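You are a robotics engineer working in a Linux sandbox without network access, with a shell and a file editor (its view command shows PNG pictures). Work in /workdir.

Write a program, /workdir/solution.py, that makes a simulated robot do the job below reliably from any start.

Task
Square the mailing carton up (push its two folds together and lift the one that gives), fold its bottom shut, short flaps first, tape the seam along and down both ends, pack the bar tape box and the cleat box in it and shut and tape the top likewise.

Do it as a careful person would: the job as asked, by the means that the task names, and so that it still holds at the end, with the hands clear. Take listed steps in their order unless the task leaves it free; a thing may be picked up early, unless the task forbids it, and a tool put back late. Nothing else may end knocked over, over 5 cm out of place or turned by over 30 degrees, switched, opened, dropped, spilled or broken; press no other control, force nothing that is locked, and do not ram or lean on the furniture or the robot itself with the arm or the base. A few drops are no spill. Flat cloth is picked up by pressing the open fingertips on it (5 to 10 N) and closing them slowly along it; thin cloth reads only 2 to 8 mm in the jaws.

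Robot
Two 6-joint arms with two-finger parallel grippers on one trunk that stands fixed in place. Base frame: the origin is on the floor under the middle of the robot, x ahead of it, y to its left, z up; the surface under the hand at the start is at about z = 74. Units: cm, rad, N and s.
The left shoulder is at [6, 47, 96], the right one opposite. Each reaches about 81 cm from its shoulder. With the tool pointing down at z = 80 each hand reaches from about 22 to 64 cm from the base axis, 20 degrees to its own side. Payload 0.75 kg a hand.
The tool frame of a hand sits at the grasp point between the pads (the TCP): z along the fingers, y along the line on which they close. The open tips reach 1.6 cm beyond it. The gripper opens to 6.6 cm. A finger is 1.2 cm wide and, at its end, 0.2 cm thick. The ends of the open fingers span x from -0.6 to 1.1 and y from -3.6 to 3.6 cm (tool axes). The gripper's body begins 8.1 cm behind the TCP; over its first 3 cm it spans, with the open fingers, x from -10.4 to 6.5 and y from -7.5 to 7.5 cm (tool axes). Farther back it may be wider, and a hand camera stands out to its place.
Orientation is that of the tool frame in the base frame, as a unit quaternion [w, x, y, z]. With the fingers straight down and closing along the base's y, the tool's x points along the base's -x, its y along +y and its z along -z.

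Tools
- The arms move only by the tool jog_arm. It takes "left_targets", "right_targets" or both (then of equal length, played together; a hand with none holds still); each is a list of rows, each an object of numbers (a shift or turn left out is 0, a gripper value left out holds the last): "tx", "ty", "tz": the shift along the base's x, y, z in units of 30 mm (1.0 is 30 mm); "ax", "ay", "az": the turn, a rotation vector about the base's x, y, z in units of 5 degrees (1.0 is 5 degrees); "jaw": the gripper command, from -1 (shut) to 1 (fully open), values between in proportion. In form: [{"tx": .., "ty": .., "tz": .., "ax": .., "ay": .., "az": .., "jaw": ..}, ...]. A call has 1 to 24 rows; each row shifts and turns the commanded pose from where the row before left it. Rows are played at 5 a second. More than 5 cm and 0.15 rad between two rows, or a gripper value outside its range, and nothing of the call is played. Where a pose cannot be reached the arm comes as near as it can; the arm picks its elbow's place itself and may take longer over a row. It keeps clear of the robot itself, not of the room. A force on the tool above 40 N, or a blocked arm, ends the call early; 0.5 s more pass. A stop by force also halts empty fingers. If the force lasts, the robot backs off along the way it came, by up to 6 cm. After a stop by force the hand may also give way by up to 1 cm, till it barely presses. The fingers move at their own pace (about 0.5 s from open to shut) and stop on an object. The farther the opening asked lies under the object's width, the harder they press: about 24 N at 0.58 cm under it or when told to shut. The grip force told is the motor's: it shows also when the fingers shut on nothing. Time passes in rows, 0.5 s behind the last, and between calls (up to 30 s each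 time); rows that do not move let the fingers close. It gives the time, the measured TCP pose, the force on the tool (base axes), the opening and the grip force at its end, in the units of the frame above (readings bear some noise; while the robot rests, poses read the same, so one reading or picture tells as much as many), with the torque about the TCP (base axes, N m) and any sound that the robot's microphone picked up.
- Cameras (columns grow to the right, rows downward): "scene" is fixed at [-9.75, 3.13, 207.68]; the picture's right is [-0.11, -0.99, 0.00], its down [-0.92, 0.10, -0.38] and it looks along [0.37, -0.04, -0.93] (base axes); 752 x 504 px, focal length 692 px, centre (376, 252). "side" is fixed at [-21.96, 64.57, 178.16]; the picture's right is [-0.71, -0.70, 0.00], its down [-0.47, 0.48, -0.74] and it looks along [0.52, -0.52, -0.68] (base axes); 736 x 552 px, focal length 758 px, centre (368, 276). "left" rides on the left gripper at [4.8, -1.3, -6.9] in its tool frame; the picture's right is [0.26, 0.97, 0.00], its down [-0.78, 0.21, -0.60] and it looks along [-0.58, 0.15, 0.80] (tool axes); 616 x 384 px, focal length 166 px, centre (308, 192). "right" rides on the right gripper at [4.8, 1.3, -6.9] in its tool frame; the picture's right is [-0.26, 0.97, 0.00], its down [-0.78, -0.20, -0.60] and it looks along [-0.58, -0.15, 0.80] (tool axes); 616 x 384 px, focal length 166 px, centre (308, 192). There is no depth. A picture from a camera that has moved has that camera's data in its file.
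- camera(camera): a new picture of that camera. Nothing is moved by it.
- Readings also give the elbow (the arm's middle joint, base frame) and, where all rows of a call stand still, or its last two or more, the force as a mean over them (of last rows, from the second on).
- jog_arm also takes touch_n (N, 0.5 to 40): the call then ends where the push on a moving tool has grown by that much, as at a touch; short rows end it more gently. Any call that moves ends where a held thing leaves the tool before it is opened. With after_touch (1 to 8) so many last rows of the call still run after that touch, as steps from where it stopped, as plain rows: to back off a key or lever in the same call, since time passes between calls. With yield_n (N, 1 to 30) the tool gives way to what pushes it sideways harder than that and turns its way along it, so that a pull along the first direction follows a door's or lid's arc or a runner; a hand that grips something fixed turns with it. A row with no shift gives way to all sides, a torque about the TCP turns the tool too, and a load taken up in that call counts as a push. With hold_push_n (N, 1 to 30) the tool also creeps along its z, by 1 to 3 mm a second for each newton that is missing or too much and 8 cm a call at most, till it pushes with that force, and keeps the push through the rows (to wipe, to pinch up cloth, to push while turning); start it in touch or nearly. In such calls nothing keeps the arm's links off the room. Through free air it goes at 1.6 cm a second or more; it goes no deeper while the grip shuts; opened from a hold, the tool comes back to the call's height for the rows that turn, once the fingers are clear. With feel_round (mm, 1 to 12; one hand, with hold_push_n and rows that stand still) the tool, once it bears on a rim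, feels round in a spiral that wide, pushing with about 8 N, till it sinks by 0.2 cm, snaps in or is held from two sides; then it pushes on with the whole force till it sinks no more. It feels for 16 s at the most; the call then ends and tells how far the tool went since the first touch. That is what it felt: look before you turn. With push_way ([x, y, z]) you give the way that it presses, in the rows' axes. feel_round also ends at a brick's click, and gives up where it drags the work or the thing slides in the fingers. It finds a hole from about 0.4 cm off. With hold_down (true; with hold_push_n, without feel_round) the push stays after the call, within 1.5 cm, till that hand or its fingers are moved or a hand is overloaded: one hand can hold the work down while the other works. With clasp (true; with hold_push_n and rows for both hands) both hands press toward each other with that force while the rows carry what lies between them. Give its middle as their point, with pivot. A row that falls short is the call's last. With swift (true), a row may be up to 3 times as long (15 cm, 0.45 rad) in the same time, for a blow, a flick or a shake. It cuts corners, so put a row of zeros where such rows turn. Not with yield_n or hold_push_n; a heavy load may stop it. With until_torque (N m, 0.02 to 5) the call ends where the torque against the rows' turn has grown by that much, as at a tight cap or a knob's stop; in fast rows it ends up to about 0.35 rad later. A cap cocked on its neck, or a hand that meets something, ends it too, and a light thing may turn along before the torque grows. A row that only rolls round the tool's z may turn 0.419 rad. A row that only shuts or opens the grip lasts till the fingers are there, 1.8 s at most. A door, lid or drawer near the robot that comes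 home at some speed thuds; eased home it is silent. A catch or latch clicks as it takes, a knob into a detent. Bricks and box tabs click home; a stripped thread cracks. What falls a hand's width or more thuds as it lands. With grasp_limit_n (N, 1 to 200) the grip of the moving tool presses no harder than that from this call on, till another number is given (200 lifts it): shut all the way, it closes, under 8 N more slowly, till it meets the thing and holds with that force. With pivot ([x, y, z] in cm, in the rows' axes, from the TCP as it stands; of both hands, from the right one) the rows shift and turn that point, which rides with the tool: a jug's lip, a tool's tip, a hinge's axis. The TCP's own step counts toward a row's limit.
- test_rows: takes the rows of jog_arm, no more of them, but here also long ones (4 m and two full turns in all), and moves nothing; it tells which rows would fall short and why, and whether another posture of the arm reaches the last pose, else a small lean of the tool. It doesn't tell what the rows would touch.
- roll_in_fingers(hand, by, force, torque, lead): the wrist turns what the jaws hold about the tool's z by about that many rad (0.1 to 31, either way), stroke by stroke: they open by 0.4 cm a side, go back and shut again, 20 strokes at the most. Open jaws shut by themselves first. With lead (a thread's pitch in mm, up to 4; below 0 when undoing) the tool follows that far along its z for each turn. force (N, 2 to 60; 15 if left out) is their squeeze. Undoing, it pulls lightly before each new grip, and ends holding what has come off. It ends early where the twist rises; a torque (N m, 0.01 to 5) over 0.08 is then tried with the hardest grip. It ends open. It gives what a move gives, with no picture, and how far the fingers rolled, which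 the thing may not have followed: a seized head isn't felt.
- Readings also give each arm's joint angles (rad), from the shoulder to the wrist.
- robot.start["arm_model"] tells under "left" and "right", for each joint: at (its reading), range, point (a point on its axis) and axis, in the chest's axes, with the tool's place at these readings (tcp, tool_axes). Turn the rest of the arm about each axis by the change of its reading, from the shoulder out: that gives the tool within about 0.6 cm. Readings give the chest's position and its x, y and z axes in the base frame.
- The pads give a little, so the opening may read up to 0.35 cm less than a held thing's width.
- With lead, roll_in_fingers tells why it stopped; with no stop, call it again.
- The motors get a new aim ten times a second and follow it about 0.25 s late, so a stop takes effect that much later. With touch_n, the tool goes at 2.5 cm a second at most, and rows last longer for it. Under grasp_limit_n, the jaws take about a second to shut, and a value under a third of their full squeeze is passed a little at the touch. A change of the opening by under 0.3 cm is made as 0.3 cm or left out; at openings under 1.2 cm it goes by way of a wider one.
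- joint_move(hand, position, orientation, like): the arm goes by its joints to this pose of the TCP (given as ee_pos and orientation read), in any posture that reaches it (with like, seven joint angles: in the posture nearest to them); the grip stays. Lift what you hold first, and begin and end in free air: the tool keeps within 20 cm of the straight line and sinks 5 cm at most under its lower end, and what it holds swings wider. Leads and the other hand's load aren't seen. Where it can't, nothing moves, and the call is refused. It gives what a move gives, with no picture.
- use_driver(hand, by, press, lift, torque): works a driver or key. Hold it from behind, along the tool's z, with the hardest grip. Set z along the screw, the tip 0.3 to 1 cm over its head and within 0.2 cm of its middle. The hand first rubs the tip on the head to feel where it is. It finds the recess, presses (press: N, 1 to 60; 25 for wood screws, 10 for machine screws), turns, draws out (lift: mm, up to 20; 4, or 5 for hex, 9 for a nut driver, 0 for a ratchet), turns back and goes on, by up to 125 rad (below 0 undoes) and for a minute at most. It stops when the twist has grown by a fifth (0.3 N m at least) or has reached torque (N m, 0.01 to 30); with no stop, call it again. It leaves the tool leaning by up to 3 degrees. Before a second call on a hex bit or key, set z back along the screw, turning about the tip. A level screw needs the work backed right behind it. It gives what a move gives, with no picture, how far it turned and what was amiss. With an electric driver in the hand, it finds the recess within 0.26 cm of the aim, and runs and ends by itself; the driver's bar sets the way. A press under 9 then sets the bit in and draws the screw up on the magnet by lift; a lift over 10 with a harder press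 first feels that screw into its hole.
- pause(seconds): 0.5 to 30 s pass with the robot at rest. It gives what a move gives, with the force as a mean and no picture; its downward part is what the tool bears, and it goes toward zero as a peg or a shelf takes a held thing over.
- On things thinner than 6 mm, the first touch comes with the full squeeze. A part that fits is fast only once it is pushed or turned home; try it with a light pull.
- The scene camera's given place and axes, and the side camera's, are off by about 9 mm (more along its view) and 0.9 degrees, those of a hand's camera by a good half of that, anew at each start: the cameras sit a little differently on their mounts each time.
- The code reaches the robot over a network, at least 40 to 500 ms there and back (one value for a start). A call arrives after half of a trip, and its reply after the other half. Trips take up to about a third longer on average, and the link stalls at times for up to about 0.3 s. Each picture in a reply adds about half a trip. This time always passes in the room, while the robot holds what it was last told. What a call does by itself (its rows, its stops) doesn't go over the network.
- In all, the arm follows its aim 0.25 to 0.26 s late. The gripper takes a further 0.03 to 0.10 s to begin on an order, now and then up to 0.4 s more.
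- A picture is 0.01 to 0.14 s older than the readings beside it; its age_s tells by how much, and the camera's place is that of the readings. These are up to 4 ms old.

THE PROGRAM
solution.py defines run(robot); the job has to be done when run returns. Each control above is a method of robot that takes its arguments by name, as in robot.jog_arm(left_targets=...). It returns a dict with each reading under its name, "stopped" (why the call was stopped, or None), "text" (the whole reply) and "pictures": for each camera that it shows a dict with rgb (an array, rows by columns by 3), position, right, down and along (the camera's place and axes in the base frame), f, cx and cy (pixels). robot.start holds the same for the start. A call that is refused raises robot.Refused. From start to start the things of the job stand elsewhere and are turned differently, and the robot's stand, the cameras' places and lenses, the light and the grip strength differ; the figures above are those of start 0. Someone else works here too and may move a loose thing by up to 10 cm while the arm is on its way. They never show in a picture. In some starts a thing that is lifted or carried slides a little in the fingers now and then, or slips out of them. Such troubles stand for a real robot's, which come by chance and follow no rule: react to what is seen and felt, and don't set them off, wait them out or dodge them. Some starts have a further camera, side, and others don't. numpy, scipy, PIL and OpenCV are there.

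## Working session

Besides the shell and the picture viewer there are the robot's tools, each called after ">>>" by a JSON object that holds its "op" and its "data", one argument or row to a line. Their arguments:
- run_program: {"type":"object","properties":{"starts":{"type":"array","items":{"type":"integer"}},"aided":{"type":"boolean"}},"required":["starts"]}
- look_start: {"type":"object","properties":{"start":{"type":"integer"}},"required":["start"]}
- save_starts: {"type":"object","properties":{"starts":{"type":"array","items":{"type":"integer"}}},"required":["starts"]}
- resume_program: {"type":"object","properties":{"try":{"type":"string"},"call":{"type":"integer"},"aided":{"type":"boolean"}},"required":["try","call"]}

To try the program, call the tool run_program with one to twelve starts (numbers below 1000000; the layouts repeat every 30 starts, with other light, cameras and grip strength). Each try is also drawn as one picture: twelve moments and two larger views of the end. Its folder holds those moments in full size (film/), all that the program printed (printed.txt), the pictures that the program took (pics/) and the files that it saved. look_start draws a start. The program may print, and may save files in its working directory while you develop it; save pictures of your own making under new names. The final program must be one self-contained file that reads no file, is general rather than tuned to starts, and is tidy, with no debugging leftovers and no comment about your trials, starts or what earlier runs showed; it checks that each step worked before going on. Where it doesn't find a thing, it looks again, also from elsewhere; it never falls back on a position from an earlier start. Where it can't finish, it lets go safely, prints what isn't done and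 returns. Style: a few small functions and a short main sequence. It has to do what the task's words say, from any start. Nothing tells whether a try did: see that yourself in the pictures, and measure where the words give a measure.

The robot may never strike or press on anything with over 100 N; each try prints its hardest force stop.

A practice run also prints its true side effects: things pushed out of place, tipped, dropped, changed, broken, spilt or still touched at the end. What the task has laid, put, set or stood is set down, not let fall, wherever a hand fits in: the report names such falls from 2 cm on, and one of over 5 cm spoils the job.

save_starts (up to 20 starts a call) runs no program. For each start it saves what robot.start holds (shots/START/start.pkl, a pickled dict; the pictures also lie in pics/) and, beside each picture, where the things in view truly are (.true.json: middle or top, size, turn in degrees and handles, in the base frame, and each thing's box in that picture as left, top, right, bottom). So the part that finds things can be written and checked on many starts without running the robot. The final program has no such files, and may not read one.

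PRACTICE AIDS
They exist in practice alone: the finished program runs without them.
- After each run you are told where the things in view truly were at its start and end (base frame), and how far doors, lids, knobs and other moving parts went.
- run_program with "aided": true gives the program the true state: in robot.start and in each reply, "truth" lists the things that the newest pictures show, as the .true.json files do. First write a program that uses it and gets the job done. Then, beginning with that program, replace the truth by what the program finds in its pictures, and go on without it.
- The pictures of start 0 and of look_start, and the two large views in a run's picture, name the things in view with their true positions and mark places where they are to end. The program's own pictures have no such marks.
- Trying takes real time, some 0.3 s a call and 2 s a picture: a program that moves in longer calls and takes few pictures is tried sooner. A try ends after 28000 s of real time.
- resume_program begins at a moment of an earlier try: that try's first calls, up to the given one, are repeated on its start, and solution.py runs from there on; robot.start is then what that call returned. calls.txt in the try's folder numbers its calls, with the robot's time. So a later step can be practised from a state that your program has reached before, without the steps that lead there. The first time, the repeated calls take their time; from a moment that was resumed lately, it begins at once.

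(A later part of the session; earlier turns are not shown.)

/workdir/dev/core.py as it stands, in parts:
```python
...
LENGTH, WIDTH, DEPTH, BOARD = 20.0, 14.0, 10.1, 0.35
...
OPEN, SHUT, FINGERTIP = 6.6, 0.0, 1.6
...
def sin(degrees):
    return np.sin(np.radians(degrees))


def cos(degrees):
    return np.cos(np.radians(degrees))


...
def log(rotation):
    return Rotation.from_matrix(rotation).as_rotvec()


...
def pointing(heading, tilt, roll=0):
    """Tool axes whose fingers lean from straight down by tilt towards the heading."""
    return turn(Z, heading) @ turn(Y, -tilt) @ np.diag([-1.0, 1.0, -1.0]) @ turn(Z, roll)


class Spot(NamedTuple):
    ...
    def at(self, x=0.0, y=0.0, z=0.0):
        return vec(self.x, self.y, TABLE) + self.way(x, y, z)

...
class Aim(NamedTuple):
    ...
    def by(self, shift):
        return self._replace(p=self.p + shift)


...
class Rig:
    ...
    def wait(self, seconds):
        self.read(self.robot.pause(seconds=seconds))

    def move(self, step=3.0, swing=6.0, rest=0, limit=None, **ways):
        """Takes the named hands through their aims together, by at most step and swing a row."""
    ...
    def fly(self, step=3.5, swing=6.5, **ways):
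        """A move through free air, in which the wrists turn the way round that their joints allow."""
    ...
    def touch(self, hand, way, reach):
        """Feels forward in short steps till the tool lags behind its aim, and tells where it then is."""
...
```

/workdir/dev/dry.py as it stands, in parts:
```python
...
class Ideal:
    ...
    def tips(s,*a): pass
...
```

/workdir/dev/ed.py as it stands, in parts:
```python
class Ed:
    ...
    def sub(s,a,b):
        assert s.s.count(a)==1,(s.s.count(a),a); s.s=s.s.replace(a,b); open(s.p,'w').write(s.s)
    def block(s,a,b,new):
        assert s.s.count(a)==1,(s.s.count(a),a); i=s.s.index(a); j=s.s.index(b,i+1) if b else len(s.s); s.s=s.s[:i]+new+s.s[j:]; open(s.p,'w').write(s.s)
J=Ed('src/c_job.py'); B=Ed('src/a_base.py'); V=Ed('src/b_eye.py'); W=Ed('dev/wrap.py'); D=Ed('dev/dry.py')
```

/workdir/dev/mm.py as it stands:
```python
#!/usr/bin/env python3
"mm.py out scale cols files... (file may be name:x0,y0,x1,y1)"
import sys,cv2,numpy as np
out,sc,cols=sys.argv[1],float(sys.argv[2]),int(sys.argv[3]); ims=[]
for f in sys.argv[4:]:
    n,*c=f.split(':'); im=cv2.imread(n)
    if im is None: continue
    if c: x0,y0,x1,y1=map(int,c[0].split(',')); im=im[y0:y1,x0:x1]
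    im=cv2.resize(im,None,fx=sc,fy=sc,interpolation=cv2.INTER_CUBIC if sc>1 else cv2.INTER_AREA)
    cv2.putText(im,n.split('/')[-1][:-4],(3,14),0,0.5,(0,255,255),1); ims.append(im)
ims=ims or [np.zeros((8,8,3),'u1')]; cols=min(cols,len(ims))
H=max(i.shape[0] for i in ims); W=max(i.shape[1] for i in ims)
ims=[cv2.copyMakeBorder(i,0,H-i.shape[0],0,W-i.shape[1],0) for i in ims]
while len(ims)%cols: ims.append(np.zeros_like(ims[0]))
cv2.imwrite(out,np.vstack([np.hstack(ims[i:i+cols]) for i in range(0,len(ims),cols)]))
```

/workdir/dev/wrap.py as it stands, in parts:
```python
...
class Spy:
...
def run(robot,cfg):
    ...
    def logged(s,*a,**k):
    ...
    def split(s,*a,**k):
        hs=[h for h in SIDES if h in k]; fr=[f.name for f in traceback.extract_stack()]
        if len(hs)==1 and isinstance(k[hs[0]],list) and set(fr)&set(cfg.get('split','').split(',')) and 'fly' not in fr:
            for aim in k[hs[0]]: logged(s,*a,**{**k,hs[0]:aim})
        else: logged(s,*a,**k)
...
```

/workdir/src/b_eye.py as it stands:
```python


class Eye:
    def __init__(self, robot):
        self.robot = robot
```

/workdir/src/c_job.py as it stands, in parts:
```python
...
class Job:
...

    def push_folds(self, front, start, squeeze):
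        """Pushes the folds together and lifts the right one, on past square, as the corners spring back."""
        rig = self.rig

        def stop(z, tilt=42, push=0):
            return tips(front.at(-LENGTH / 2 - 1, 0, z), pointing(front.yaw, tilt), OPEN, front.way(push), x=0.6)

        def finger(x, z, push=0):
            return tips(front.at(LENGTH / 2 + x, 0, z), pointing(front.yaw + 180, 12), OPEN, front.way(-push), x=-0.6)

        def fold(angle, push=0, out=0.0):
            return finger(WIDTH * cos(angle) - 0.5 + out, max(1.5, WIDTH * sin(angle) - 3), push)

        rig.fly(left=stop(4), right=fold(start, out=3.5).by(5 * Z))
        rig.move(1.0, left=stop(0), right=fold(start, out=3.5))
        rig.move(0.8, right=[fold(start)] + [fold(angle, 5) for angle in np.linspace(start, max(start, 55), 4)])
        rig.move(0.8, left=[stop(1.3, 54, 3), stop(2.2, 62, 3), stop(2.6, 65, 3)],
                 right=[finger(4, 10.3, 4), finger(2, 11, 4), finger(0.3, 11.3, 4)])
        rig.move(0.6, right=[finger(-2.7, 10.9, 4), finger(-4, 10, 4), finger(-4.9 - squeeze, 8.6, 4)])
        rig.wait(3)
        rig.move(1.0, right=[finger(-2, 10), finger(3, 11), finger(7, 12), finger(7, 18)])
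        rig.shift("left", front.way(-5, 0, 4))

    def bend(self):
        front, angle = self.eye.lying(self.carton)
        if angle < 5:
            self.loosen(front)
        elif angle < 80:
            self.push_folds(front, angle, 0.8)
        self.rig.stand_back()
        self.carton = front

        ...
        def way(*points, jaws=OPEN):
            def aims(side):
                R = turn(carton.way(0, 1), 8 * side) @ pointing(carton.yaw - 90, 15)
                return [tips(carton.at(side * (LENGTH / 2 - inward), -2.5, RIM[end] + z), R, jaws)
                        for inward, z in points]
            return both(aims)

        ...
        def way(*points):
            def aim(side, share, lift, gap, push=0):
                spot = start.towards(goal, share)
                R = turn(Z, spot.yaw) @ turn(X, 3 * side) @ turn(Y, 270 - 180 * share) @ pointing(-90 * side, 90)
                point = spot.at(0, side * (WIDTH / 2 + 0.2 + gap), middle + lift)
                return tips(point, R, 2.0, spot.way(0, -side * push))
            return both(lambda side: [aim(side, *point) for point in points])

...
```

```bash
cd /workdir && dev/sum runs/088_start5 | head -70; cd runs/088_start5; python3 ../../dev/mm.py /workdir/m.png 1 3 w088.png w090.png w092.png w094.png w096.png w098.png
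```

```text
--- runs/088_start5
== push 76|77 lying ((45.7,-2,-95),12.3)|#79 push_folds:482 L [47.   9.6 76.4] d[ 0.2 -0.   0.8] F[-12.   9.  12.] T[ 0.1  -0.23  0.2 ] w6.48 R [ 43.5 -29.5  77. ] d[0.2 0|      wall 12.3 b:1,1,-0,-1 t:0,?,1,0|#81 push_folds:483 R [ 43.7 -26.2  76.8] d[ 0.1 -0.2 -0.1] F[-6. -5.  2.] T[ 0.02 -0.11  0.06] w6.59|      wall 12.0 b:1,1,-0,-1 t:0,?,1,0|#83 push_folds:483 R [ 43.5 -25.9  76.8] d[-0.1  0.1 -0.1] F[-8. -9.  3.] T[-0.02 -0.09  0.36] w6.59|      wall 12.1 b:1,1,0,-1 t:0,?,1,0|#85 push_folds:483 R [ 43.8 -25.3  78.4] d[ 0.1 -0.4 -0.3] F[-2. -9. -3.] T[ 0.13 -0.04  0.37] w6.59|      wall 18.5 b:1,1,0,-1 t:0,?,1,0|#87 push_folds:483 R [ 44.4 -23.8  81.4] d[ 0.5 -0.9 -0.2] F[ -3. -12.   0.] T[ 0.01 -0.07  0.5 ] w6.59|      wall 31.9 b:1,1,0,-1 t:0,?,1,0|#89 push_folds:483 R [ 44.9 -21.5  84.2] d[ 0.8 -1.1  0.3] F[ -5. -15.   6.] T[0.24 0.31 0.57] w6.59|      wall 46.3 b:1,1,0,-1 t:0,-0,1,0|#91 push_folds:484 L [46.8  9.9 77.8] d[-0.  -0.2 -0.1] F[3. 1. 2.] T[0.2  0.02 0.12] w6.59 R [ 44.8 -12.8  86.5] d[ 0.1  0.4 -0.3|      wall 93.0 b:1,1,0,-1 t:0,-0,1,0|#93 push_folds:486 R [ 45.4 -10.3  86.2] d[ 0.4 -0.1 -0.1] F[-10. -13.   4.] T[ 0.25 -0.08  0.24] w6.59|      wall 67.7 b:1,1,0,-1 t:0,0,1,0|#95 push_folds:486 R [46.2 -9.9 85.3] d[ 1.1 -1.  -0.1] F[ -8. -16.   6.] T[0.23 0.43 0.63] w6.59|      wall 71.5 b:2,2,0,-1 t:0,0,1,0|#97 push_folds:486 R [47.1 -9.4 83.8] d[ 1.9 -2.2 -0.3] F[-11. -24.   7.] T[0.42 0.24 0.75] w6.59|      wall 77.4 b:8,4,0,-1 t:0,0,1,0|#100 push_folds:488 R [ 45.4 -11.2  84.7] d[ 0.4 -0.3 -0.7] F[ 9.  8. -1.] T[ 0.    0.09 -0.06] w6.59|      wall 73.6 b:2,2,0,-1 t:0,0,1,0|#102 push_folds:488 R [ 44.8 -16.   85.8] d[ 0.3 -0.1 -0.7] F[ 9.  6. -3.] T[-0.09  0.07 -0.02] w6.59|      wall 58.2 b:2,1,0,-1 t:0,0,1,0|#104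 push_folds:488 R [ 44.4 -19.9  87. ] d[ 0.3 -0.1 -0.4] F[ 9.  6. -2.] T[-0.13  0.04 -0.03] w6.59|      wall 56.4 b:2,1,0,-1 t:0,0,1,0|#106 push_folds:488 R [ 44.6 -20.   92.8] d[ 0.4 -0.2 -0.6] F[ 0.  0. -5.] T[ 0.08 -0.11  0.08] w6.59|      wall 39.0 b:2,1,0,-1 t:0,0,1,0|#108 push_folds:489 L [47.4 15.2 81.4] d[ 0.2  0.1 -0.4] F[ 8. -3. -6.] T[0.02 0.05 0.21] w6.59|      wall 39.0 b:2,1,0,-1 t:0,0,1,0
== bend 111|112 lying ((45.7,-2,-95),39)|#114 push_folds:482 L [47.1  9.5 76.4] d[ 0.3 -0.1  0.8] F[-9.  7. 11.] T[ 0.01 -0.09  0.06] w6.55 R [ 43.5 -26.7  81.5] d[-0.  -0|      wall 38.1 b:2,1,0,-1 t:0,0,1,0|#116 push_folds:483 R [ 44.  -23.8  81.2] d[ 0.2 -0.6 -0. ] F[-8. -7.  3.] T[ 0.1  -0.15 -0.13] w6.55|      wall 38.3 b:2,1,0,-1 t:0,0,1,0|#118 push_folds:483 R [ 44.  -23.7  81.3] d[ 0.2 -0.5  0.1] F[ -6. -10.   5.] T[ 0.08 -0.12  0.1 ] w6.55|      wall 38.7 b:2,1,0,-1 t:0,0,1,0|#120 push_folds:483 R [ 44.3 -22.3  82.7] d[0.3 0.  0.5] F[-3. -7.  0.] T[ 0.23 -0.15  0.02] w6.59|      wall 47.2 b:2,1,0,-1 t:0,0,1,0|#122 push_folds:483 R [ 44.  -20.7  83.6] d[-0.   0.7  0.5] F[-4. -5. -1.] T[ 0.07 -0.2  -0.05] w6.59|      wall 56.9 b:2,1,0,-1 t:0,0,1,0|#124 push_folds:483 R [ 43.9 -19.3  84.5] d[-0.2  1.   0.6] F[-7. -6.  0.] T[ 0.09 -0.07 -0.01] w6.59|      wall 63.8 b:2,1,0,-1 t:0,0,1,0|#126 push_folds:484 L [46.7  9.8 77.9] d[-0.1 -0.3  0.1] F[2. 1. 2.] T[ 0.2  -0.01  0.1 ] w6.59 R [ 44.5 -12.6  86.7] d[-0.2  0.5 |      wall 92.6 b:2,1,0,-1 t:0,0,1,0|#128 push_folds:486 R [ 45.2 -10.1  86.4] d[0.2 0.1 0.1] F[ -9. -12.   3.] T[ 0.26 -0.15  0.23] w6.59|      wall 67.4 b:2,1,0,-1 t:0,0,1,0|#130 push_folds:486 R [45.8 -9.8 85.6] d[ 0.7 -0.9  0.2] F[-11. -17.   6.] T[0.36 0.05 0.46] w6.59|      wall 70.6 b:4,2,0,-1 t:0,0,1,0|#132 push_folds:486 R [46.8 -9.2 84. ] d[ 1.6 -2.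  -0. ] F[-11. -24.   8.] T[0.45 0.21 0.5 ] w6.59|      wall 76.7 b:11,2,0,-1 t:0,0,1,0|#135 push_folds:488 R [ 45.3 -11.1  84.9] d[ 0.3 -0.2 -0.6] F[10.  7. -2.] T[ 0.02 -0.04 -0.05] w6.59|      wall 73.1 b:2,2,-0,-1 t:0,0,1,0|#137 push_folds:488 R [ 44.6 -15.9  85.9] d[ 0.1 -0.1 -0.5] F[ 9.  6. -2.] T[-0.11  0.12 -0.02] w6.59|      wall 59.9 b:2,1,-0,-1 t:0,0,1,0|#139 push_folds:488 R [ 44.2 -19.8  87.2] d[ 0.1  0.  -0.3] F[ 8.  6. -2.] T[-0.03  0.02 -0.04] w6.59|      wall 56.1 b:2,1,-0,-1 t:0,0,1,0|#141 push_folds:488 R [ 44.3 -19.9  93.1] d[ 0.2 -0.  -0.4] F[ 0. -0. -4.] T[ 0.12 -0.07  0.08] w6.59|      wall 41.2 b:2,1,-0,-1 t:0,0,1,0|#143 push_folds:489 L [47.5 15.2 81.5] d[ 0.3  0.1 -0.3] F[ 8. -3. -6.] T[ 0.08 -0.14  0.08] w6.59|      wall 41.2 b:2,1,-0,-1 t:0,0,1,0
== square 146|147 lying ((45.7,-2,-95),41.2)|TROUBLE square the carton is not square [('square_up',502),('require',38)]|wall 41.2 b:2,1,-0,-1 t:0,0,1,0|end 148 real 141|
```

View /workdir/m.png

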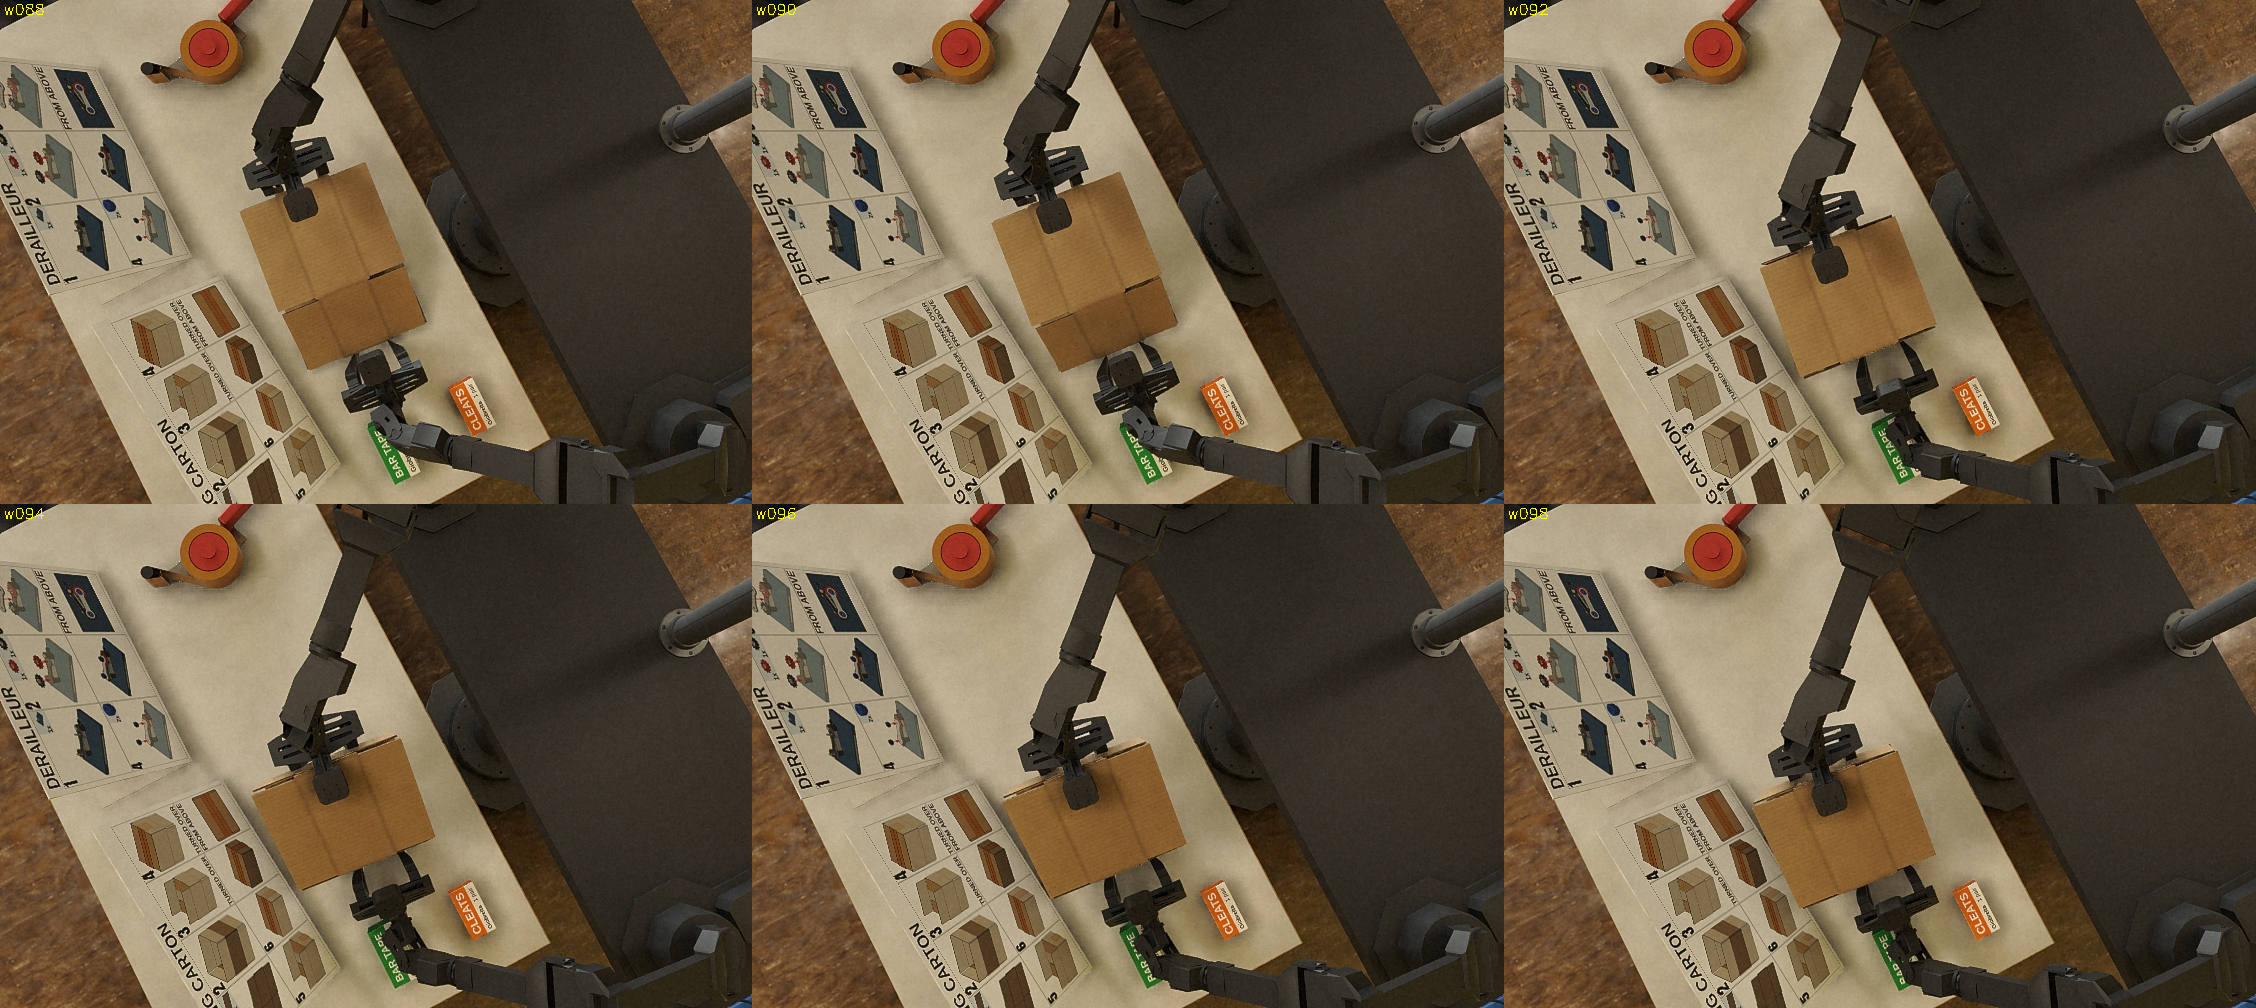

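```bash
cd /workdir && git init -q . 2>/dev/null; cat > .gitignore <<'E'
runs/
shots/
start0/
*.png
__pycache__/
E
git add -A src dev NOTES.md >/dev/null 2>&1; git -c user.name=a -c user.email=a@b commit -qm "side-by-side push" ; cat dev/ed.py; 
PYTHONPATH=dev python3 - <<'E'
from ed import *
J.block('    def push_folds(self','    def bend(self','''    def push_folds(self, front, start):
        """Pushes the folds together and lifts the right one, on past square, as the corners spring back."""
        rig = self.rig

        def stop(z, tilt=42):
            return tips(front.at(-LENGTH / 2 - 1, 0, z), pointing(front.yaw, tilt), OPEN, x=0.6)

        def corner(angle, jaws=OPEN, drop=2.2, down=0, inward=4, out=0.0):
            """One fingertip lies on the upper wall, the other drop below it on the right wall."""
            tilt = 30 if angle < 100 else np.degrees(np.arcsin(drop / jaws))
            R = pointing(front.yaw + 180, tilt, 90)
            x = LENGTH / 2 + BOARD + out + WIDTH * cos(angle) - drop * min(cos(angle) / sin(angle), 0.58)
            return tips(front.at(x, 0, max(1.0, WIDTH * sin(angle) + 0.5 - drop)), R, jaws,
                        front.way(-inward, 0, -down), y=-jaws / 2 * np.sign(R[2, 1]))

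        beside = corner(start, inward=0, out=5)
        rig.fly(left=stop(4), right=beside.by(5 * Z))
        rig.move(1.0, left=stop(0), right=beside)
        rig.move(0.8, right=[corner(start)] + [corner(*step) for step in ((25, 6), (38, 5), (50, 4.4)) if step[0] > start])
        rig.move(0.6, left=[stop(0, 48), stop(1, 56), stop(2.2, 62), stop(3.2, 66), stop(3.8, 68)],
                 right=[corner(angle, jaws, jaws / 2, down) for angle, jaws, down in
                        ((60, 4.4, 2), (70, 5, 3), (80, 5.6, 4), (90, 6.2, 8), (102, OPEN, 12))])
        rig.move(0.6, left=[stop(4.5, 66).by(front.way(-4)), stop(6, 60).by(front.way(-8))],
                 right=[corner(115, OPEN, 2.9, 12, 2), corner(127, OPEN, 2.6, 12, 0), corner(137, OPEN, 2.3, 12, 0)])
        rig.wait(3)
        rig.move(1.0, right=[corner(angle, inward=0) for angle in (120, 100)]
                 + [corner(85, inward=0, out=2).by(2 * Z), corner(85, inward=0, out=4).by(7 * Z)])

''')
J.sub('self.push_folds(front, angle, 0.8)','self.push_folds(front, angle)')
W.sub("if len(hs)==1 and isinstance(k[hs[0]],list) and set(fr)","if all(isinstance(k[h],list) for h in hs) and set(fr)")
W.sub("for aim in k[hs[0]]: logged(s,*a,**{**k,hs[0]:aim})","for i in range(max(len(k[h]) for h in hs)): logged(s,*a,**{**k,**{h:k[h][min(i,len(k[h])-1)] for h in hs}})")
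E
cat dev/sum; dev/prep from=086:push to=stand watch=push_folds split=push_folds; python3 dev/dry.py 5 2>&1 | tail -8
```

```text
class Ed:
    def __init__(s,p): s.p='/workdir/'+p; s.s=open(s.p).read()
    def sub(s,a,b):
        assert s.s.count(a)==1,(s.s.count(a),a); s.s=s.s.replace(a,b); open(s.p,'w').write(s.s)
    def block(s,a,b,new):
        assert s.s.count(a)==1,(s.s.count(a),a); i=s.s.index(a); j=s.s.index(b,i+1) if b else len(s.s); s.s=s.s[:i]+new+s.s[j:]; open(s.p,'w').write(s.s)
J=Ed('src/c_job.py'); B=Ed('src/a_base.py'); V=Ed('src/b_eye.py'); W=Ed('dev/wrap.py'); D=Ed('dev/dry.py')
#!/bin/bash
for d in ${@:-$(/workdir/dev/last)}; do echo "--- $d"; grep -v "see [0-9]* box\|survey" $d/log.txt | sed 's/box \[[^]]*\] yaw [-0-9]* //; s/^  see //; s/tilt 90 //; s/tilt 0 //; s/\(flat ([^)]*)\).*/\1/; s/\(lying (([^)]*)[^)]*)\).*/\1/; s/\.0\([,)]\)/\1/g; s/, /,/g' | cut -c1-130 | tr '\n' '|' | sed 's/|==/\n==/g' | sed 's/ t [0-9.]* real [0-9]*//'; echo; done
resume 086_start5 call 76
5 dry done 216 calls 2312 rowsbash: git: command not found
```

```bash
cd /workdir && rm -f .gitignore; mkdir -p hist; echo "os.system('cp /workdir/dev/core.py /workdir/hist/core_%03d.py'%(int(sorted(os.listdir('/workdir/runs'))[-1][:3])+1))" >> dev/prep; dev/prep from=086:push to=stand watch=push_folds split=push_folds; ls hist
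cat > dev/w <<'E'
#!/bin/bash
# watched lines, compact
for d in ${@:-$(/workdir/dev/last)}; do echo "--- $d"; sed 's/ T\[[^]]*\]//g; s/\[ */[/g; s/  */ /g; s/\. / /g; s/\.\]/]/g; s/ b:[-0-9,?]* t:[-0-9,?]*$//' $d/log.txt | awk '/^#/{printf "\n%s",$0;next}{printf " | %s",$0}'; echo; done
E
chmod +x dev/w
```

```text
resume 086_start5 call 76
core_089.py
```

>>> {"op": "resume_program", "data": {
  "try": "086_start5",
  "call": 76,
  "aided": true
}}

```text
start 5: the program ran to its end; ended at 128 s after 13 calls; force stops 0; side effects: mail carton right is still touched; mail carton back is still touched; mail carton left is still touched; picture: runs/089_start5/film.png
truly, at the start (base frame, cm): mailing carton middle [48.1, -11.1, 74.2], turned -92.0 degrees; bar tape box middle [52.0, 12.0, 76.5], turned -90.0 degrees; mailing carton inside top [43.6, -11.0, 81.3], turned -92.0 degrees; cleat box middle [43.2, 13.7, 75.5], turned -81.0 degrees; mailing carton left bottom flap middle [40.0, -7.8, 74.8], turned to 0.0 degrees (shut 90.0, open 0.0); mailing carton front bottom flap middle [39.5, -10.8, 74.2], turned to 0.0 degrees (shut 90.0, open 0.0); mailing carton back bottom flap middle [38.9, -24.8, 75.1], turned to 0.0 degrees (shut 90.0, open 0.0); mailing carton left wall middle [48.2, -8.1, 74.8], turned to 2.0 degrees (shut 90.0, open 0.0); mailing carton back wall middle [47.5, -25.1, 75.1], turned to 178.0 degrees (shut 90.0, open 0.0); mailing carton left top flap middle [56.5, -8.5, 74.8], turned to 0.0 degrees (shut 90.0, open 0.0); mailing carton front top flap middle [56.7, -11.5, 74.2], turned to 0.0 degrees (shut 90.0, open 0.0); mailing carton back top flap middle [56.1, -25.5, 75.1], turned to 0.0 degrees (shut 90.0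, open 0.0)
truly, at the end (base frame, cm): mailing carton middle [46.5, -1.2, 76.5], turned -96.0 degrees; bar tape box middle [51.7, 26.8, 76.5], turned -91.0 degrees; mailing carton inside top [42.2, 0.9, 83.5], turned -96.0 degrees; cleat box middle [35.4, 27.1, 75.5], turned -91.0 degrees; mailing carton right wall middle [44.9, -17.2, 82.0], turned to 13.6 degrees (shut 90.0, open 0.0); mailing carton back wall middle [45.2, -13.5, 83.2], turned to 166.5 degrees (shut 90.0, open 0.0); mailing carton left wall middle [46.8, 2.4, 77.7], turned to 13.6 degrees (shut 90.0, open 0.0); mailing carton right top flap middle [53.1, -18.0, 82.0], turned to -0.0 degrees (shut 90.0, open 0.0); mailing carton right bottom flap middle [36.7, -16.3, 82.1], turned to 1.2 degrees (shut 90.0, open 0.0); mailing carton left bottom flap middle [38.6, 3.2, 77.7], turned to 0.7 degrees (shut 90.0, open 0.0); mailing carton back top flap middle [53.8, -14.4, 83.2], turned to 0.0 degrees (shut 90.0, open 0.0); mailing carton back bottom flap middle [36.6, -12.7, 83.3], turned to -1.2 degrees (shut 90.0, open 0.0); mailing carton left top flap middle [55.0, 1.6, 77.7], turned to 0.0 degrees (shut 90.0, open 0.0); mailing carton front bottom flap middle [37.9, -0.4, 76.5], turned to -0.0 degrees (shut 90.0, open 0.0); mailing carton front top flap middle [55.0, -2.1, 76.5], turned to 0.6 degrees (shut 90.0, open 0.0); carton leaflet middle [73.5, 5.3, 87.3], turned -85.0 degrees
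truly, parts that move: mailing carton left bottom flap turns from 90 (shut) to 0 (open) degrees: 0 at the start, 0 to 1.1 on the way, 0.7 at the end; mailing carton front bottom flap turns from 90 (shut) to 0 (open) degrees: 0 at the start, -0.2 to 0 on the way, -0 at the end; mailing carton back bottom flap turns from 90 (shut) to 0 (open) degrees: 0 at the start, -1.3 to 0 on the way, -1.2 at the end; mailing carton left wall turns from 90 (shut) to 0 (open) degrees: 2 at the start, 2 to 19.3 on the way, 13.6 at the end; mailing carton back wall turns from 90 (shut) to 0 (open) degrees: 178 at the start, 160.7 to 178 on the way, 166.5 at the end; mailing carton left top flap turns from 90 (shut) to 0 (open) degrees: 0 at the start, 0 to 0 on the way, 0 at the end; mailing carton front top flap turns from 90 (shut) to 0 (open) degrees: 0 at the start, 0 to 0.7 on the way, 0.6 at the end; mailing carton back top flap turns from 90 (shut) to 0 (open) degrees: 0 at the start, 0 to 0 on the way, 0 at the end
```

```bash
cd /workdir && dev/w
```

```text
--- /workdir/runs/089_start5
 | == push 76 t 115.5 real 0 |  see 77 lying ((45.7, -2.0, -95.0), 12.3) box [45.7, -2.0, 74.2] yaw -95 tilt 0 wall 12.3
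#79 push_folds:485 L [46.8 9.5 76.4] d[0.1 -0.1 0.8] F[-12 9 12] w6.48 R [43.6 -27.6 78.3] d[0.1 -0 0 ] F[-6 -1 3] w6.59 |  box [45.7, -2.0, 74.2] yaw -95 tilt 0 wall 12.3
#81 push_folds:486 R [43.8 -22.3 78.2] d[-0.1 0.3 -0.1] F[-7 -6 2] w6.59 |  box [45.8, -1.9, 74.2] yaw -95 tilt 0 wall 12.7
#83 push_folds:486 R [43.8 -21.5 80.6] d[-0.2 0.4 -0.5] F[-2 -3 -5] w6.01 |  box [45.8, -1.9, 74.8] yaw -96 tilt 4 wall 16.9
#85 push_folds:486 R [44.2 -20.7 83.2] d[0.1 -0.1 -0.3] F[-1 -4 -4] w5.08 |  box [46.0, -1.7, 75.6] yaw -96 tilt 8 wall 19.3 | STOP stopped in row 3 (right hand): the held thing left the tool; the commanded pose is now the measured one
#87 push_folds:486 R [44.6 -20.3 84.6] d[0 0 0] F[-3 -2 0] w4.36 |  box [46.5, -1.2, 76.5] yaw -96 tilt 13 wall 13.6 | TROUBLE push stopped in row 3 (right hand): the held thing left the tool; the commanded pose is now the measured one [('bend', 501), ('push_folds', 486), ('split', 111), ('logged', 94), ('move', 251), ('play', 267)] | box [46.5, -1.2, 76.5] yaw -96 tilt 13 wall 13.6 | end 89 real 19
```

```bash
cd /workdir && PYTHONPATH=dev python3 - <<'E'
from ed import *
J.block('        beside = corner(start, inward=0, out=5)','    def bend(self','''        beside = corner(start, inward=0, out=5)
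        rig.fly(left=stop(4), right=beside.by(5 * Z))
        rig.move(1.0, left=stop(0), right=[beside, corner(start, inward=0, out=0.5)])
        slack = (corner(start).p - rig.touch("right", front.way(-1), 4)) @ front.way(1)
        print("slack", slack)
        low = stop(0)
        for left, right in ((low, corner(start, inward=7)), (low, corner(max(start, 25), 6, inward=7)),
                            (low, corner(max(start, 38), 5.2, inward=6)), (low, corner(max(start, 50), 4.6, inward=5)),
                            (stop(0, 48), corner(60, 4.6, 2.3, 2)), (stop(1, 56), corner(70, 5.2, 2.6, 3)),
                            (stop(2.2, 62), corner(80, 5.8, 2.9, 4)), (stop(3.2, 66), corner(90, 6.3, 3.1, 8)),
                            (stop(3.8, 68), corner(102, OPEN, 3.3, 12)),
                            (stop(4.5, 66).by(front.way(-4)), corner(115, OPEN, 2.9, 12, 2)),
                            (stop(6, 60).by(front.way(-8)), corner(127, OPEN, 2.6, 12, 0)),
                            (stop(6, 60).by(front.way(-8)), corner(137, OPEN, 2.3, 12, 0))):
            with suppress(Slipped):
                rig.move(0.6, left=left, right=right.by(front.way(-slack)))
        rig.wait(3)
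        rig.move(1.0, right=[corner(angle, inward=0) for angle in (120, 100)]
                 + [corner(85, inward=0, out=2).by(2 * Z), corner(85, inward=0, out=4).by(7 * Z)])

''')
E
dev/prep from=086:push to=stand watch=push_folds
```

```text
resume 086_start5 call 76
```

>>> {"op": "resume_program", "data": {
  "try": "086_start5",
  "call": 76,
  "aided": true
}}

```text
start 5: the program ran to its end; ended at 197 s after 87 calls; force stops 0; side effects: mail carton back is still touched; mail carton left is still touched; mail carton right is still touched; picture: runs/090_start5/film.png
truly, at the start (base frame, cm): mailing carton middle [48.1, -11.1, 74.2], turned -92.0 degrees; bar tape box middle [52.0, 12.0, 76.5], turned -90.0 degrees; mailing carton inside top [43.6, -11.0, 81.3], turned -92.0 degrees; cleat box middle [43.2, 13.7, 75.5], turned -81.0 degrees; mailing carton left bottom flap middle [40.0, -7.8, 74.8], turned to 0.0 degrees (shut 90.0, open 0.0); mailing carton front bottom flap middle [39.5, -10.8, 74.2], turned to 0.0 degrees (shut 90.0, open 0.0); mailing carton back bottom flap middle [38.9, -24.8, 75.1], turned to 0.0 degrees (shut 90.0, open 0.0); mailing carton left wall middle [48.2, -8.1, 74.8], turned to 2.0 degrees (shut 90.0, open 0.0); mailing carton back wall middle [47.5, -25.1, 75.1], turned to 178.0 degrees (shut 90.0, open 0.0); mailing carton left top flap middle [56.5, -8.5, 74.8], turned to 0.0 degrees (shut 90.0, open 0.0); mailing carton front top flap middle [56.7, -11.5, 74.2], turned to 0.0 degrees (shut 90.0, open 0.0); mailing carton back top flap middle [56.1, -25.5, 75.1], turned to 0.0 degrees (shut 90.0, open 0.0)
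truly, at the end (base frame, cm): mailing carton middle [51.5, 18.1, 78.3], turned -99.0 degrees; bar tape box middle [54.6, 33.9, 76.5], turned -83.0 degrees; mailing carton inside top [47.6, 21.8, 84.8], turned -99.0 degrees; cleat box middle [35.4, 27.1, 75.5], turned -91.0 degrees; mailing carton left wall middle [52.0, 21.1, 77.6], turned to 2.0 degrees (shut 90.0, open 0.0); mailing carton back wall middle [49.5, 5.9, 84.9], turned to 178.0 degrees (shut 90.0, open 0.0); mailing carton left bottom flap middle [43.9, 22.4, 77.6], turned to 0.2 degrees (shut 90.0, open 0.0); mailing carton front bottom flap middle [43.0, 19.6, 78.3], turned to 0.0 degrees (shut 90.0, open 0.0); mailing carton right bottom flap middle [40.8, 4.4, 85.7], turned to 0.7 degrees (shut 90.0, open 0.0); mailing carton back top flap middle [58.0, 4.5, 84.9], turned to 0.1 degrees (shut 90.0, open 0.0); mailing carton back bottom flap middle [40.9, 7.4, 85.0], turned to -0.7 degrees (shut 90.0, open 0.0); mailing carton left top flap middle [60.1, 19.7, 77.6], turned to 0.0 degrees (shut 90.0, open 0.0); mailing carton front top flap middle [60.0, 16.7, 78.3], turned to -0.7 degrees (shut 90.0, open 0.0); carton leaflet middle [75.0, 5.6, 87.3], turned -88.0 degrees
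truly, parts that move: mailing carton left bottom flap turns from 90 (shut) to 0 (open) degrees: 0 at the start, 0 to 1.1 on the way, 0.2 at the end; mailing carton front bottom flap turns from 90 (shut) to 0 (open) degrees: 0 at the start, -0.2 to 0.1 on the way, 0 at the end; mailing carton back bottom flap turns from 90 (shut) to 0 (open) degrees: 0 at the start, -1.3 to 0 on the way, -0.7 at the end; mailing carton left wall turns from 90 (shut) to 0 (open) degrees: 2 at the start, 2 to 45.5 on the way, 2 at the end; mailing carton back wall turns from 90 (shut) to 0 (open) degrees: 178 at the start, 134.5 to 178 on the way, 178 at the end; mailing carton left top flap turns from 90 (shut) to 0 (open) degrees: 0 at the start, 0 to 0 on the way, 0 at the end; mailing carton front top flap turns from 90 (shut) to 0 (open) degrees: 0 at the start, -0.7 to 0.7 on the way, -0.7 at the end; mailing carton back top flap turns from 90 (shut) to 0 (open) degrees: 0 at the start, 0 to 0.1 on the way, 0.1 at the end
```

```bash
cd /workdir && dev/w
```

```text
--- /workdir/runs/090_start5
 | == push 76 t 115.5 real 0 |  see 77 lying ((45.7, -2.0, -95.0), 12.3) box [45.7, -2.0, 74.2] yaw -95 tilt 0 wall 12.3
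#79 push_folds:485 L [47 9.6 76.4] d[0.3 -0 0.8] F[-11 9 12] w6.52 R [44 -23.3 78.2] d[0.1 -0.2 -0.1] F[-6 -3 2] w6.59 |  box [45.7, -2.0, 74.2] yaw -95 tilt 0 wall 12.3
#81 push_folds:486 R [44 -22.9 78.2] d[0.1 -0.2 -0.1] F[-6 -3 2] w6.59 |  box [45.7, -2.0, 74.2] yaw -95 tilt 0 wall 12.3
#83 push_folds:486 R [44.1 -22.6 78.2] d[0.1 -0 0 ] F[-7 -4 2] w6.59 |  box [45.7, -2.0, 74.2] yaw -95 tilt 0 wall 12.3
#85 push_folds:486 R [44.2 -22.5 78.2] d[0.2 -0.2 0 ] F[-7 -4 2] w6.59 |  box [45.7, -2.0, 74.2] yaw -95 tilt 0 wall 12.3
#87 push_folds:486 R [44.2 -22.2 78.1] d[0.1 -0.3 -0.1] F[-7 -4 3] w6.59 |  box [45.8, -1.8, 74.2] yaw -95 tilt 0 wall 12.3
#89 push_folds:486 R [44.3 -22.1 78 ] d[0.2 -0.4 -0.2] F[-7 -6 3] w6.59 |  box [45.8, -1.8, 74.2] yaw -95 tilt 0 wall 12.6
#91 push_folds:486 R [44.4 -21.9 78 ] d[0.3 -0.5 -0.1] F[-7 -5 3] w6.59 |  box [45.8, -1.8, 74.2] yaw -95 tilt 0 wall 13.6 | slack 0.7264198536371229
#93 push_folds:498 L [47 9.5 76.4] d[0.3 -0.1 0.8] F[-8 7 11] w6.55 R [43.8 -21.2 78.4] d[-0.2 0.7 0.1] F[6 -0 -4] w6.59 |  box [45.6, -1.8, 74.2] yaw -96 tilt 0 wall 16.7
#95 push_folds:498 L [47.3 9.7 76.4] d[0.5 0.1 0.8] F[-7 7 11] w6.59 R [43.9 -20.5 81 ] d[-0.1 0.7 -0.1] F[-2 -7 -4] w6.05 |  box [45.8, -1.6, 74.7] yaw -97 tilt 3 wall 21.8
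#97 push_folds:498 L [47.5 10 76.4] d[0.8 0.4 0.8] F[-7 8 11] w6.59 R [44.4 -19.6 83.6] d[0.2 0.2 0 ] F[-2 -7 -3] w5.33 |  box [46.1, -1.3, 75.5] yaw -96 tilt 8 wall 23.1 | STOP stopped in row 4 (right hand): the held thing left the tool; the commanded pose is now the measured one
#99 push_folds:498 L [47.9 10.4 76.4] d[0 0 0] F[-3 2 1] w6.59 R [44.8 -18.9 85.3] d[0 0 0] F[-3 -2 0] w4.61 |  box [46.6, -0.6, 76.7] yaw -96 tilt 15 wall 14.7
#101 push_folds:498 L [48.2 11 76.3] d[1.4 1.2 0.8] F[2 6 10] w6.59 R [45.6 -17 87.1] d[1.1 -1 0.3] F[-4 -14 5] w4.82 |  box [46.9, -0.3, 76.5] yaw -95 tilt 13 wall 27.1
#103 push_folds:498 L [48.3 11.8 76.3] d[1.6 1.9 -0.1] F[3 6 4] w6.59 R [45.4 -14.7 87.8] d[0.7 -0.7 0 ] F[-9 -16 7] w5.36 |  box [47.0, 0.5, 77.1] yaw -95 tilt 17 wall 25.7
#105 push_folds:498 L [48.1 11.5 77.5] d[1.3 1.4 -0 ] F[4 2 1] w6.59 R [44.9 -11.7 87.7] d[0.1 0.1 -0.6] F[-8 -10 3] w5.83 |  box [47.0, 1.7, 78.3] yaw -97 tilt 25 wall 15.1
#107 push_folds:498 L [47.8 11.3 78.4] d[1 1.1 0.1] F[4 2 3] w6.59 R [45 -10.3 87 ] d[-0.1 -0.6 -1.4] F[-7 -12 5] w6.37 |  box [47.2, 2.9, 78.5] yaw -98 tilt 26 wall 11.9
#109 push_folds:498 L [48.2 11.8 79.1] d[1.5 1.6 0.1] F[4 4 4] w6.59 R [45.5 -8.7 85.5] d[0.3 -1.4 -2.4] F[-9 -15 5] w6.37 |  box [48.1, 5.5, 78.7] yaw -98 tilt 27 wall 2.0
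#111 push_folds:498 L [47.5 14.6 79.7] d[0.4 0.4 0 ] F[9 -2 -5] w6.59 R [45.6 -5 85.7] d[0.1 -0.2 -1.5] F[-7 -10 8] w6.62 |  box [48.2, 9.1, 78.8] yaw -98 tilt 28 wall 2.0
#113 push_folds:498 L [47.3 18.1 81 ] d[-0.1 0.1 -0.3] F[6 -2 -7] w6.59 R [46.1 -2.5 85.9] d[0.5 0.2 0 ] F[-7 -12 15] w6.62 |  box [48.9, 11.5, 78.8] yaw -99 tilt 28 wall 2.0
#115 push_folds:498 L [47.3 18.1 81 ] d[-0.2 0.1 -0.3] F[5 -2 -6] w6.59 R [46.6 -0.7 86.3] d[0.9 0.6 1.9] F[-11 -17 22] w6.62 |  box [49.5, 13.2, 79.0] yaw -99 tilt 29 wall 2.0
#119 push_folds:500 R [44.7 -15.2 95.7] d[0.2 0 -0.6] F[-1 0 -6] w6.59 |  box [47.8, 5.9, 74.2] yaw -98 tilt 0 wall 5.0 | == bend 121 t 164.8 real 96 |  see 122 lying ((47.8, 5.9, -98.0), 5.0) box [47.8, 5.9, 74.2] yaw -98 tilt 0 wall 5.0
#124 push_folds:485 L [49.9 17.1 76.4] d[0.5 -0.3 0.8] F[-11 7 14] w6.52 R [44.8 -15.4 77.8] d[-0 -0.1 -0.2] F[-7 -5 3] w6.59 |  box [47.9, 5.9, 74.2] yaw -98 tilt 0 wall 5.3
#126 push_folds:486 R [45 -15.4 77.8] d[0.2 -0.4 -0.3] F[-8 -7 3] w6.59 |  box [47.9, 5.9, 74.2] yaw -98 tilt 0 wall 6.1
#128 push_folds:486 R [45.1 -15.2 77.7] d[0.1 -0.2 -0.1] F[-8 -8 2] w6.59 |  box [47.9, 5.9, 74.2] yaw -98 tilt 0 wall 6.6
#130 push_folds:486 R [45.1 -14.8 77.7] d[0 -0.1 -0 ] F[-8 -7 3] w6.59 |  box [47.9, 5.9, 74.2] yaw -99 tilt 0 wall 8.3
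#132 push_folds:486 R [45.1 -14.6 77.7] d[-0 -0.1 -0.1] F[-8 -8 2] w6.59 |  box [47.9, 5.9, 74.2] yaw -99 tilt 0 wall 9.5
#134 push_folds:486 R [45.2 -14.3 77.6] d[0 -0.2 -0.1] F[-8 -9 3] w6.59 |  box [47.9, 5.9, 74.2] yaw -99 tilt 0 wall 10.7
#136 push_folds:486 R [45.3 -14.1 77.7] d[0 -0.2 -0.1] F[-7 -7 2] w6.59 |  box [47.9, 5.9, 74.2] yaw -99 tilt 0 wall 11.9
#138 push_folds:486 R [45.3 -13.8 77.6] d[0.1 -0.2 -0.1] F[-8 -8 2] w6.59 |  box [47.9, 5.9, 74.2] yaw -99 tilt 0 wall 13.1
#140 push_folds:486 R [45.4 -13.8 77.5] d[0.1 -0.5 -0.2] F[-10 -11 3] w6.59 |  box [47.9, 5.9, 74.2] yaw -99 tilt 0 wall 12.7 | slack 1.1445260986863297
#142 push_folds:498 L [50.2 17.2 76.3] d[0.8 -0.2 0.7] F[-8 5 11] w6.55 R [45.2 -13.3 78 ] d[0.1 0.4 0 ] F[8 -1 -3] w6.59 |  box [47.9, 6.1, 74.2] yaw -100 tilt 0 wall 15.2
#144 push_folds:498 L [50.4 17.5 76.3] d[1 0.1 0.7] F[-6 7 12] w6.59 R [45.4 -12.3 81.1] d[0.2 0.5 -0 ] F[-1 -10 -3] w6.19 |  box [48.1, 6.3, 74.5] yaw -100 tilt 2 wall 24.8
#146 push_folds:498 L [50.6 18 76.3] d[1.2 0.6 0.7] F[-6 8 13] w6.59 R [45.8 -11.1 83.8] d[0.4 0.3 0.2] F[-2 -10 -2] w5.44 |  box [48.4, 6.7, 75.1] yaw -100 tilt 5 wall 29.2
#148 push_folds:498 L [50.8 18.1 76.3] d[1.3 0.7 0.7] F[-5 8 12] w6.59 R [46.5 -9.5 86.5] d[0.9 0.2 1 ] F[-5 -12 3] w4.93 |  box [48.6, 6.8, 75.4] yaw -99 tilt 7 wall 38.8
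#150 push_folds:498 L [51 18.3 76.4] d[1.5 0.8 0.9] F[-3 7 15] w6.59 R [47 -8.1 87.6] d[1.1 -0.4 0.7] F[-10 -18 9] w4.97 |  box [48.8, 7.0, 75.4] yaw -99 tilt 7 wall 45.5
#152 push_folds:498 L [51.2 18.6 77.2] d[1.7 0.8 0.8] F[2 5 12] w6.59 R [47.3 -6.2 88.1] d[1.1 -0.6 0.4] F[-10 -19 10] w5.62 |  box [49.1, 7.8, 75.9] yaw -99 tilt 10 wall 43.5
#154 push_folds:498 L [51.3 19.3 78 ] d[1.8 1.4 0.5] F[1 5 7] w6.59 R [47.6 -3.7 88.7] d[1.1 -0.3 0.5] F[-7 -16 10] w6.01 |  box [49.6, 9.1, 76.7] yaw -99 tilt 15 wall 38.1
#156 push_folds:498 L [51.5 20 78.3] d[2 2 -0.1] F[4 8 6] w6.55 R [48 -1.6 88.7] d[1.2 -0.3 0.3] F[-10 -21 15] w6.59 |  box [49.9, 10.0, 77.1] yaw -99 tilt 17 wall 36.9
#158 push_folds:498 L [52.1 21.4 78.7] d[2.6 3.3 -0.3] F[5 13 3] w6.59 R [49 -0 88.8] d[1.8 -1 0.9] F[-15 -29 22] w6.62 |  box [50.8, 11.5, 77.1] yaw -98 tilt 17 wall 37.2
#160 push_folds:498 L [51.3 22.9 79.8] d[1.3 0.9 0.1] F[6 3 -1] w6.59 R [48.6 2.8 85.2] d[1.2 -0.7 -2 ] F[-11 -18 9] w6.62 |  box [51.5, 18.1, 78.3] yaw -99 tilt 25 wall 2.0
#161 push_folds:498 L [51.3 22.9 79.8] d[1.3 0.9 0.1] F[6 3 -1] w6.59 R [48.6 2.8 85.2] d[1.2 -0.7 -2 ] F[-11 -18 9] w6.62 |  box [51.5, 18.1, 78.3] yaw -99 tilt 25 wall 2.0 | TROUBLE bend a way is out of the arm's reach [('bend', 508), ('push_folds', 498), ('split', 112), ('logged', 94), ('move', 248), ('rows', 190), ('require', 38)] | box [51.5, 18.1, 78.3] yaw -99 tilt 25 wall 2.0 | end 163 real 177
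```

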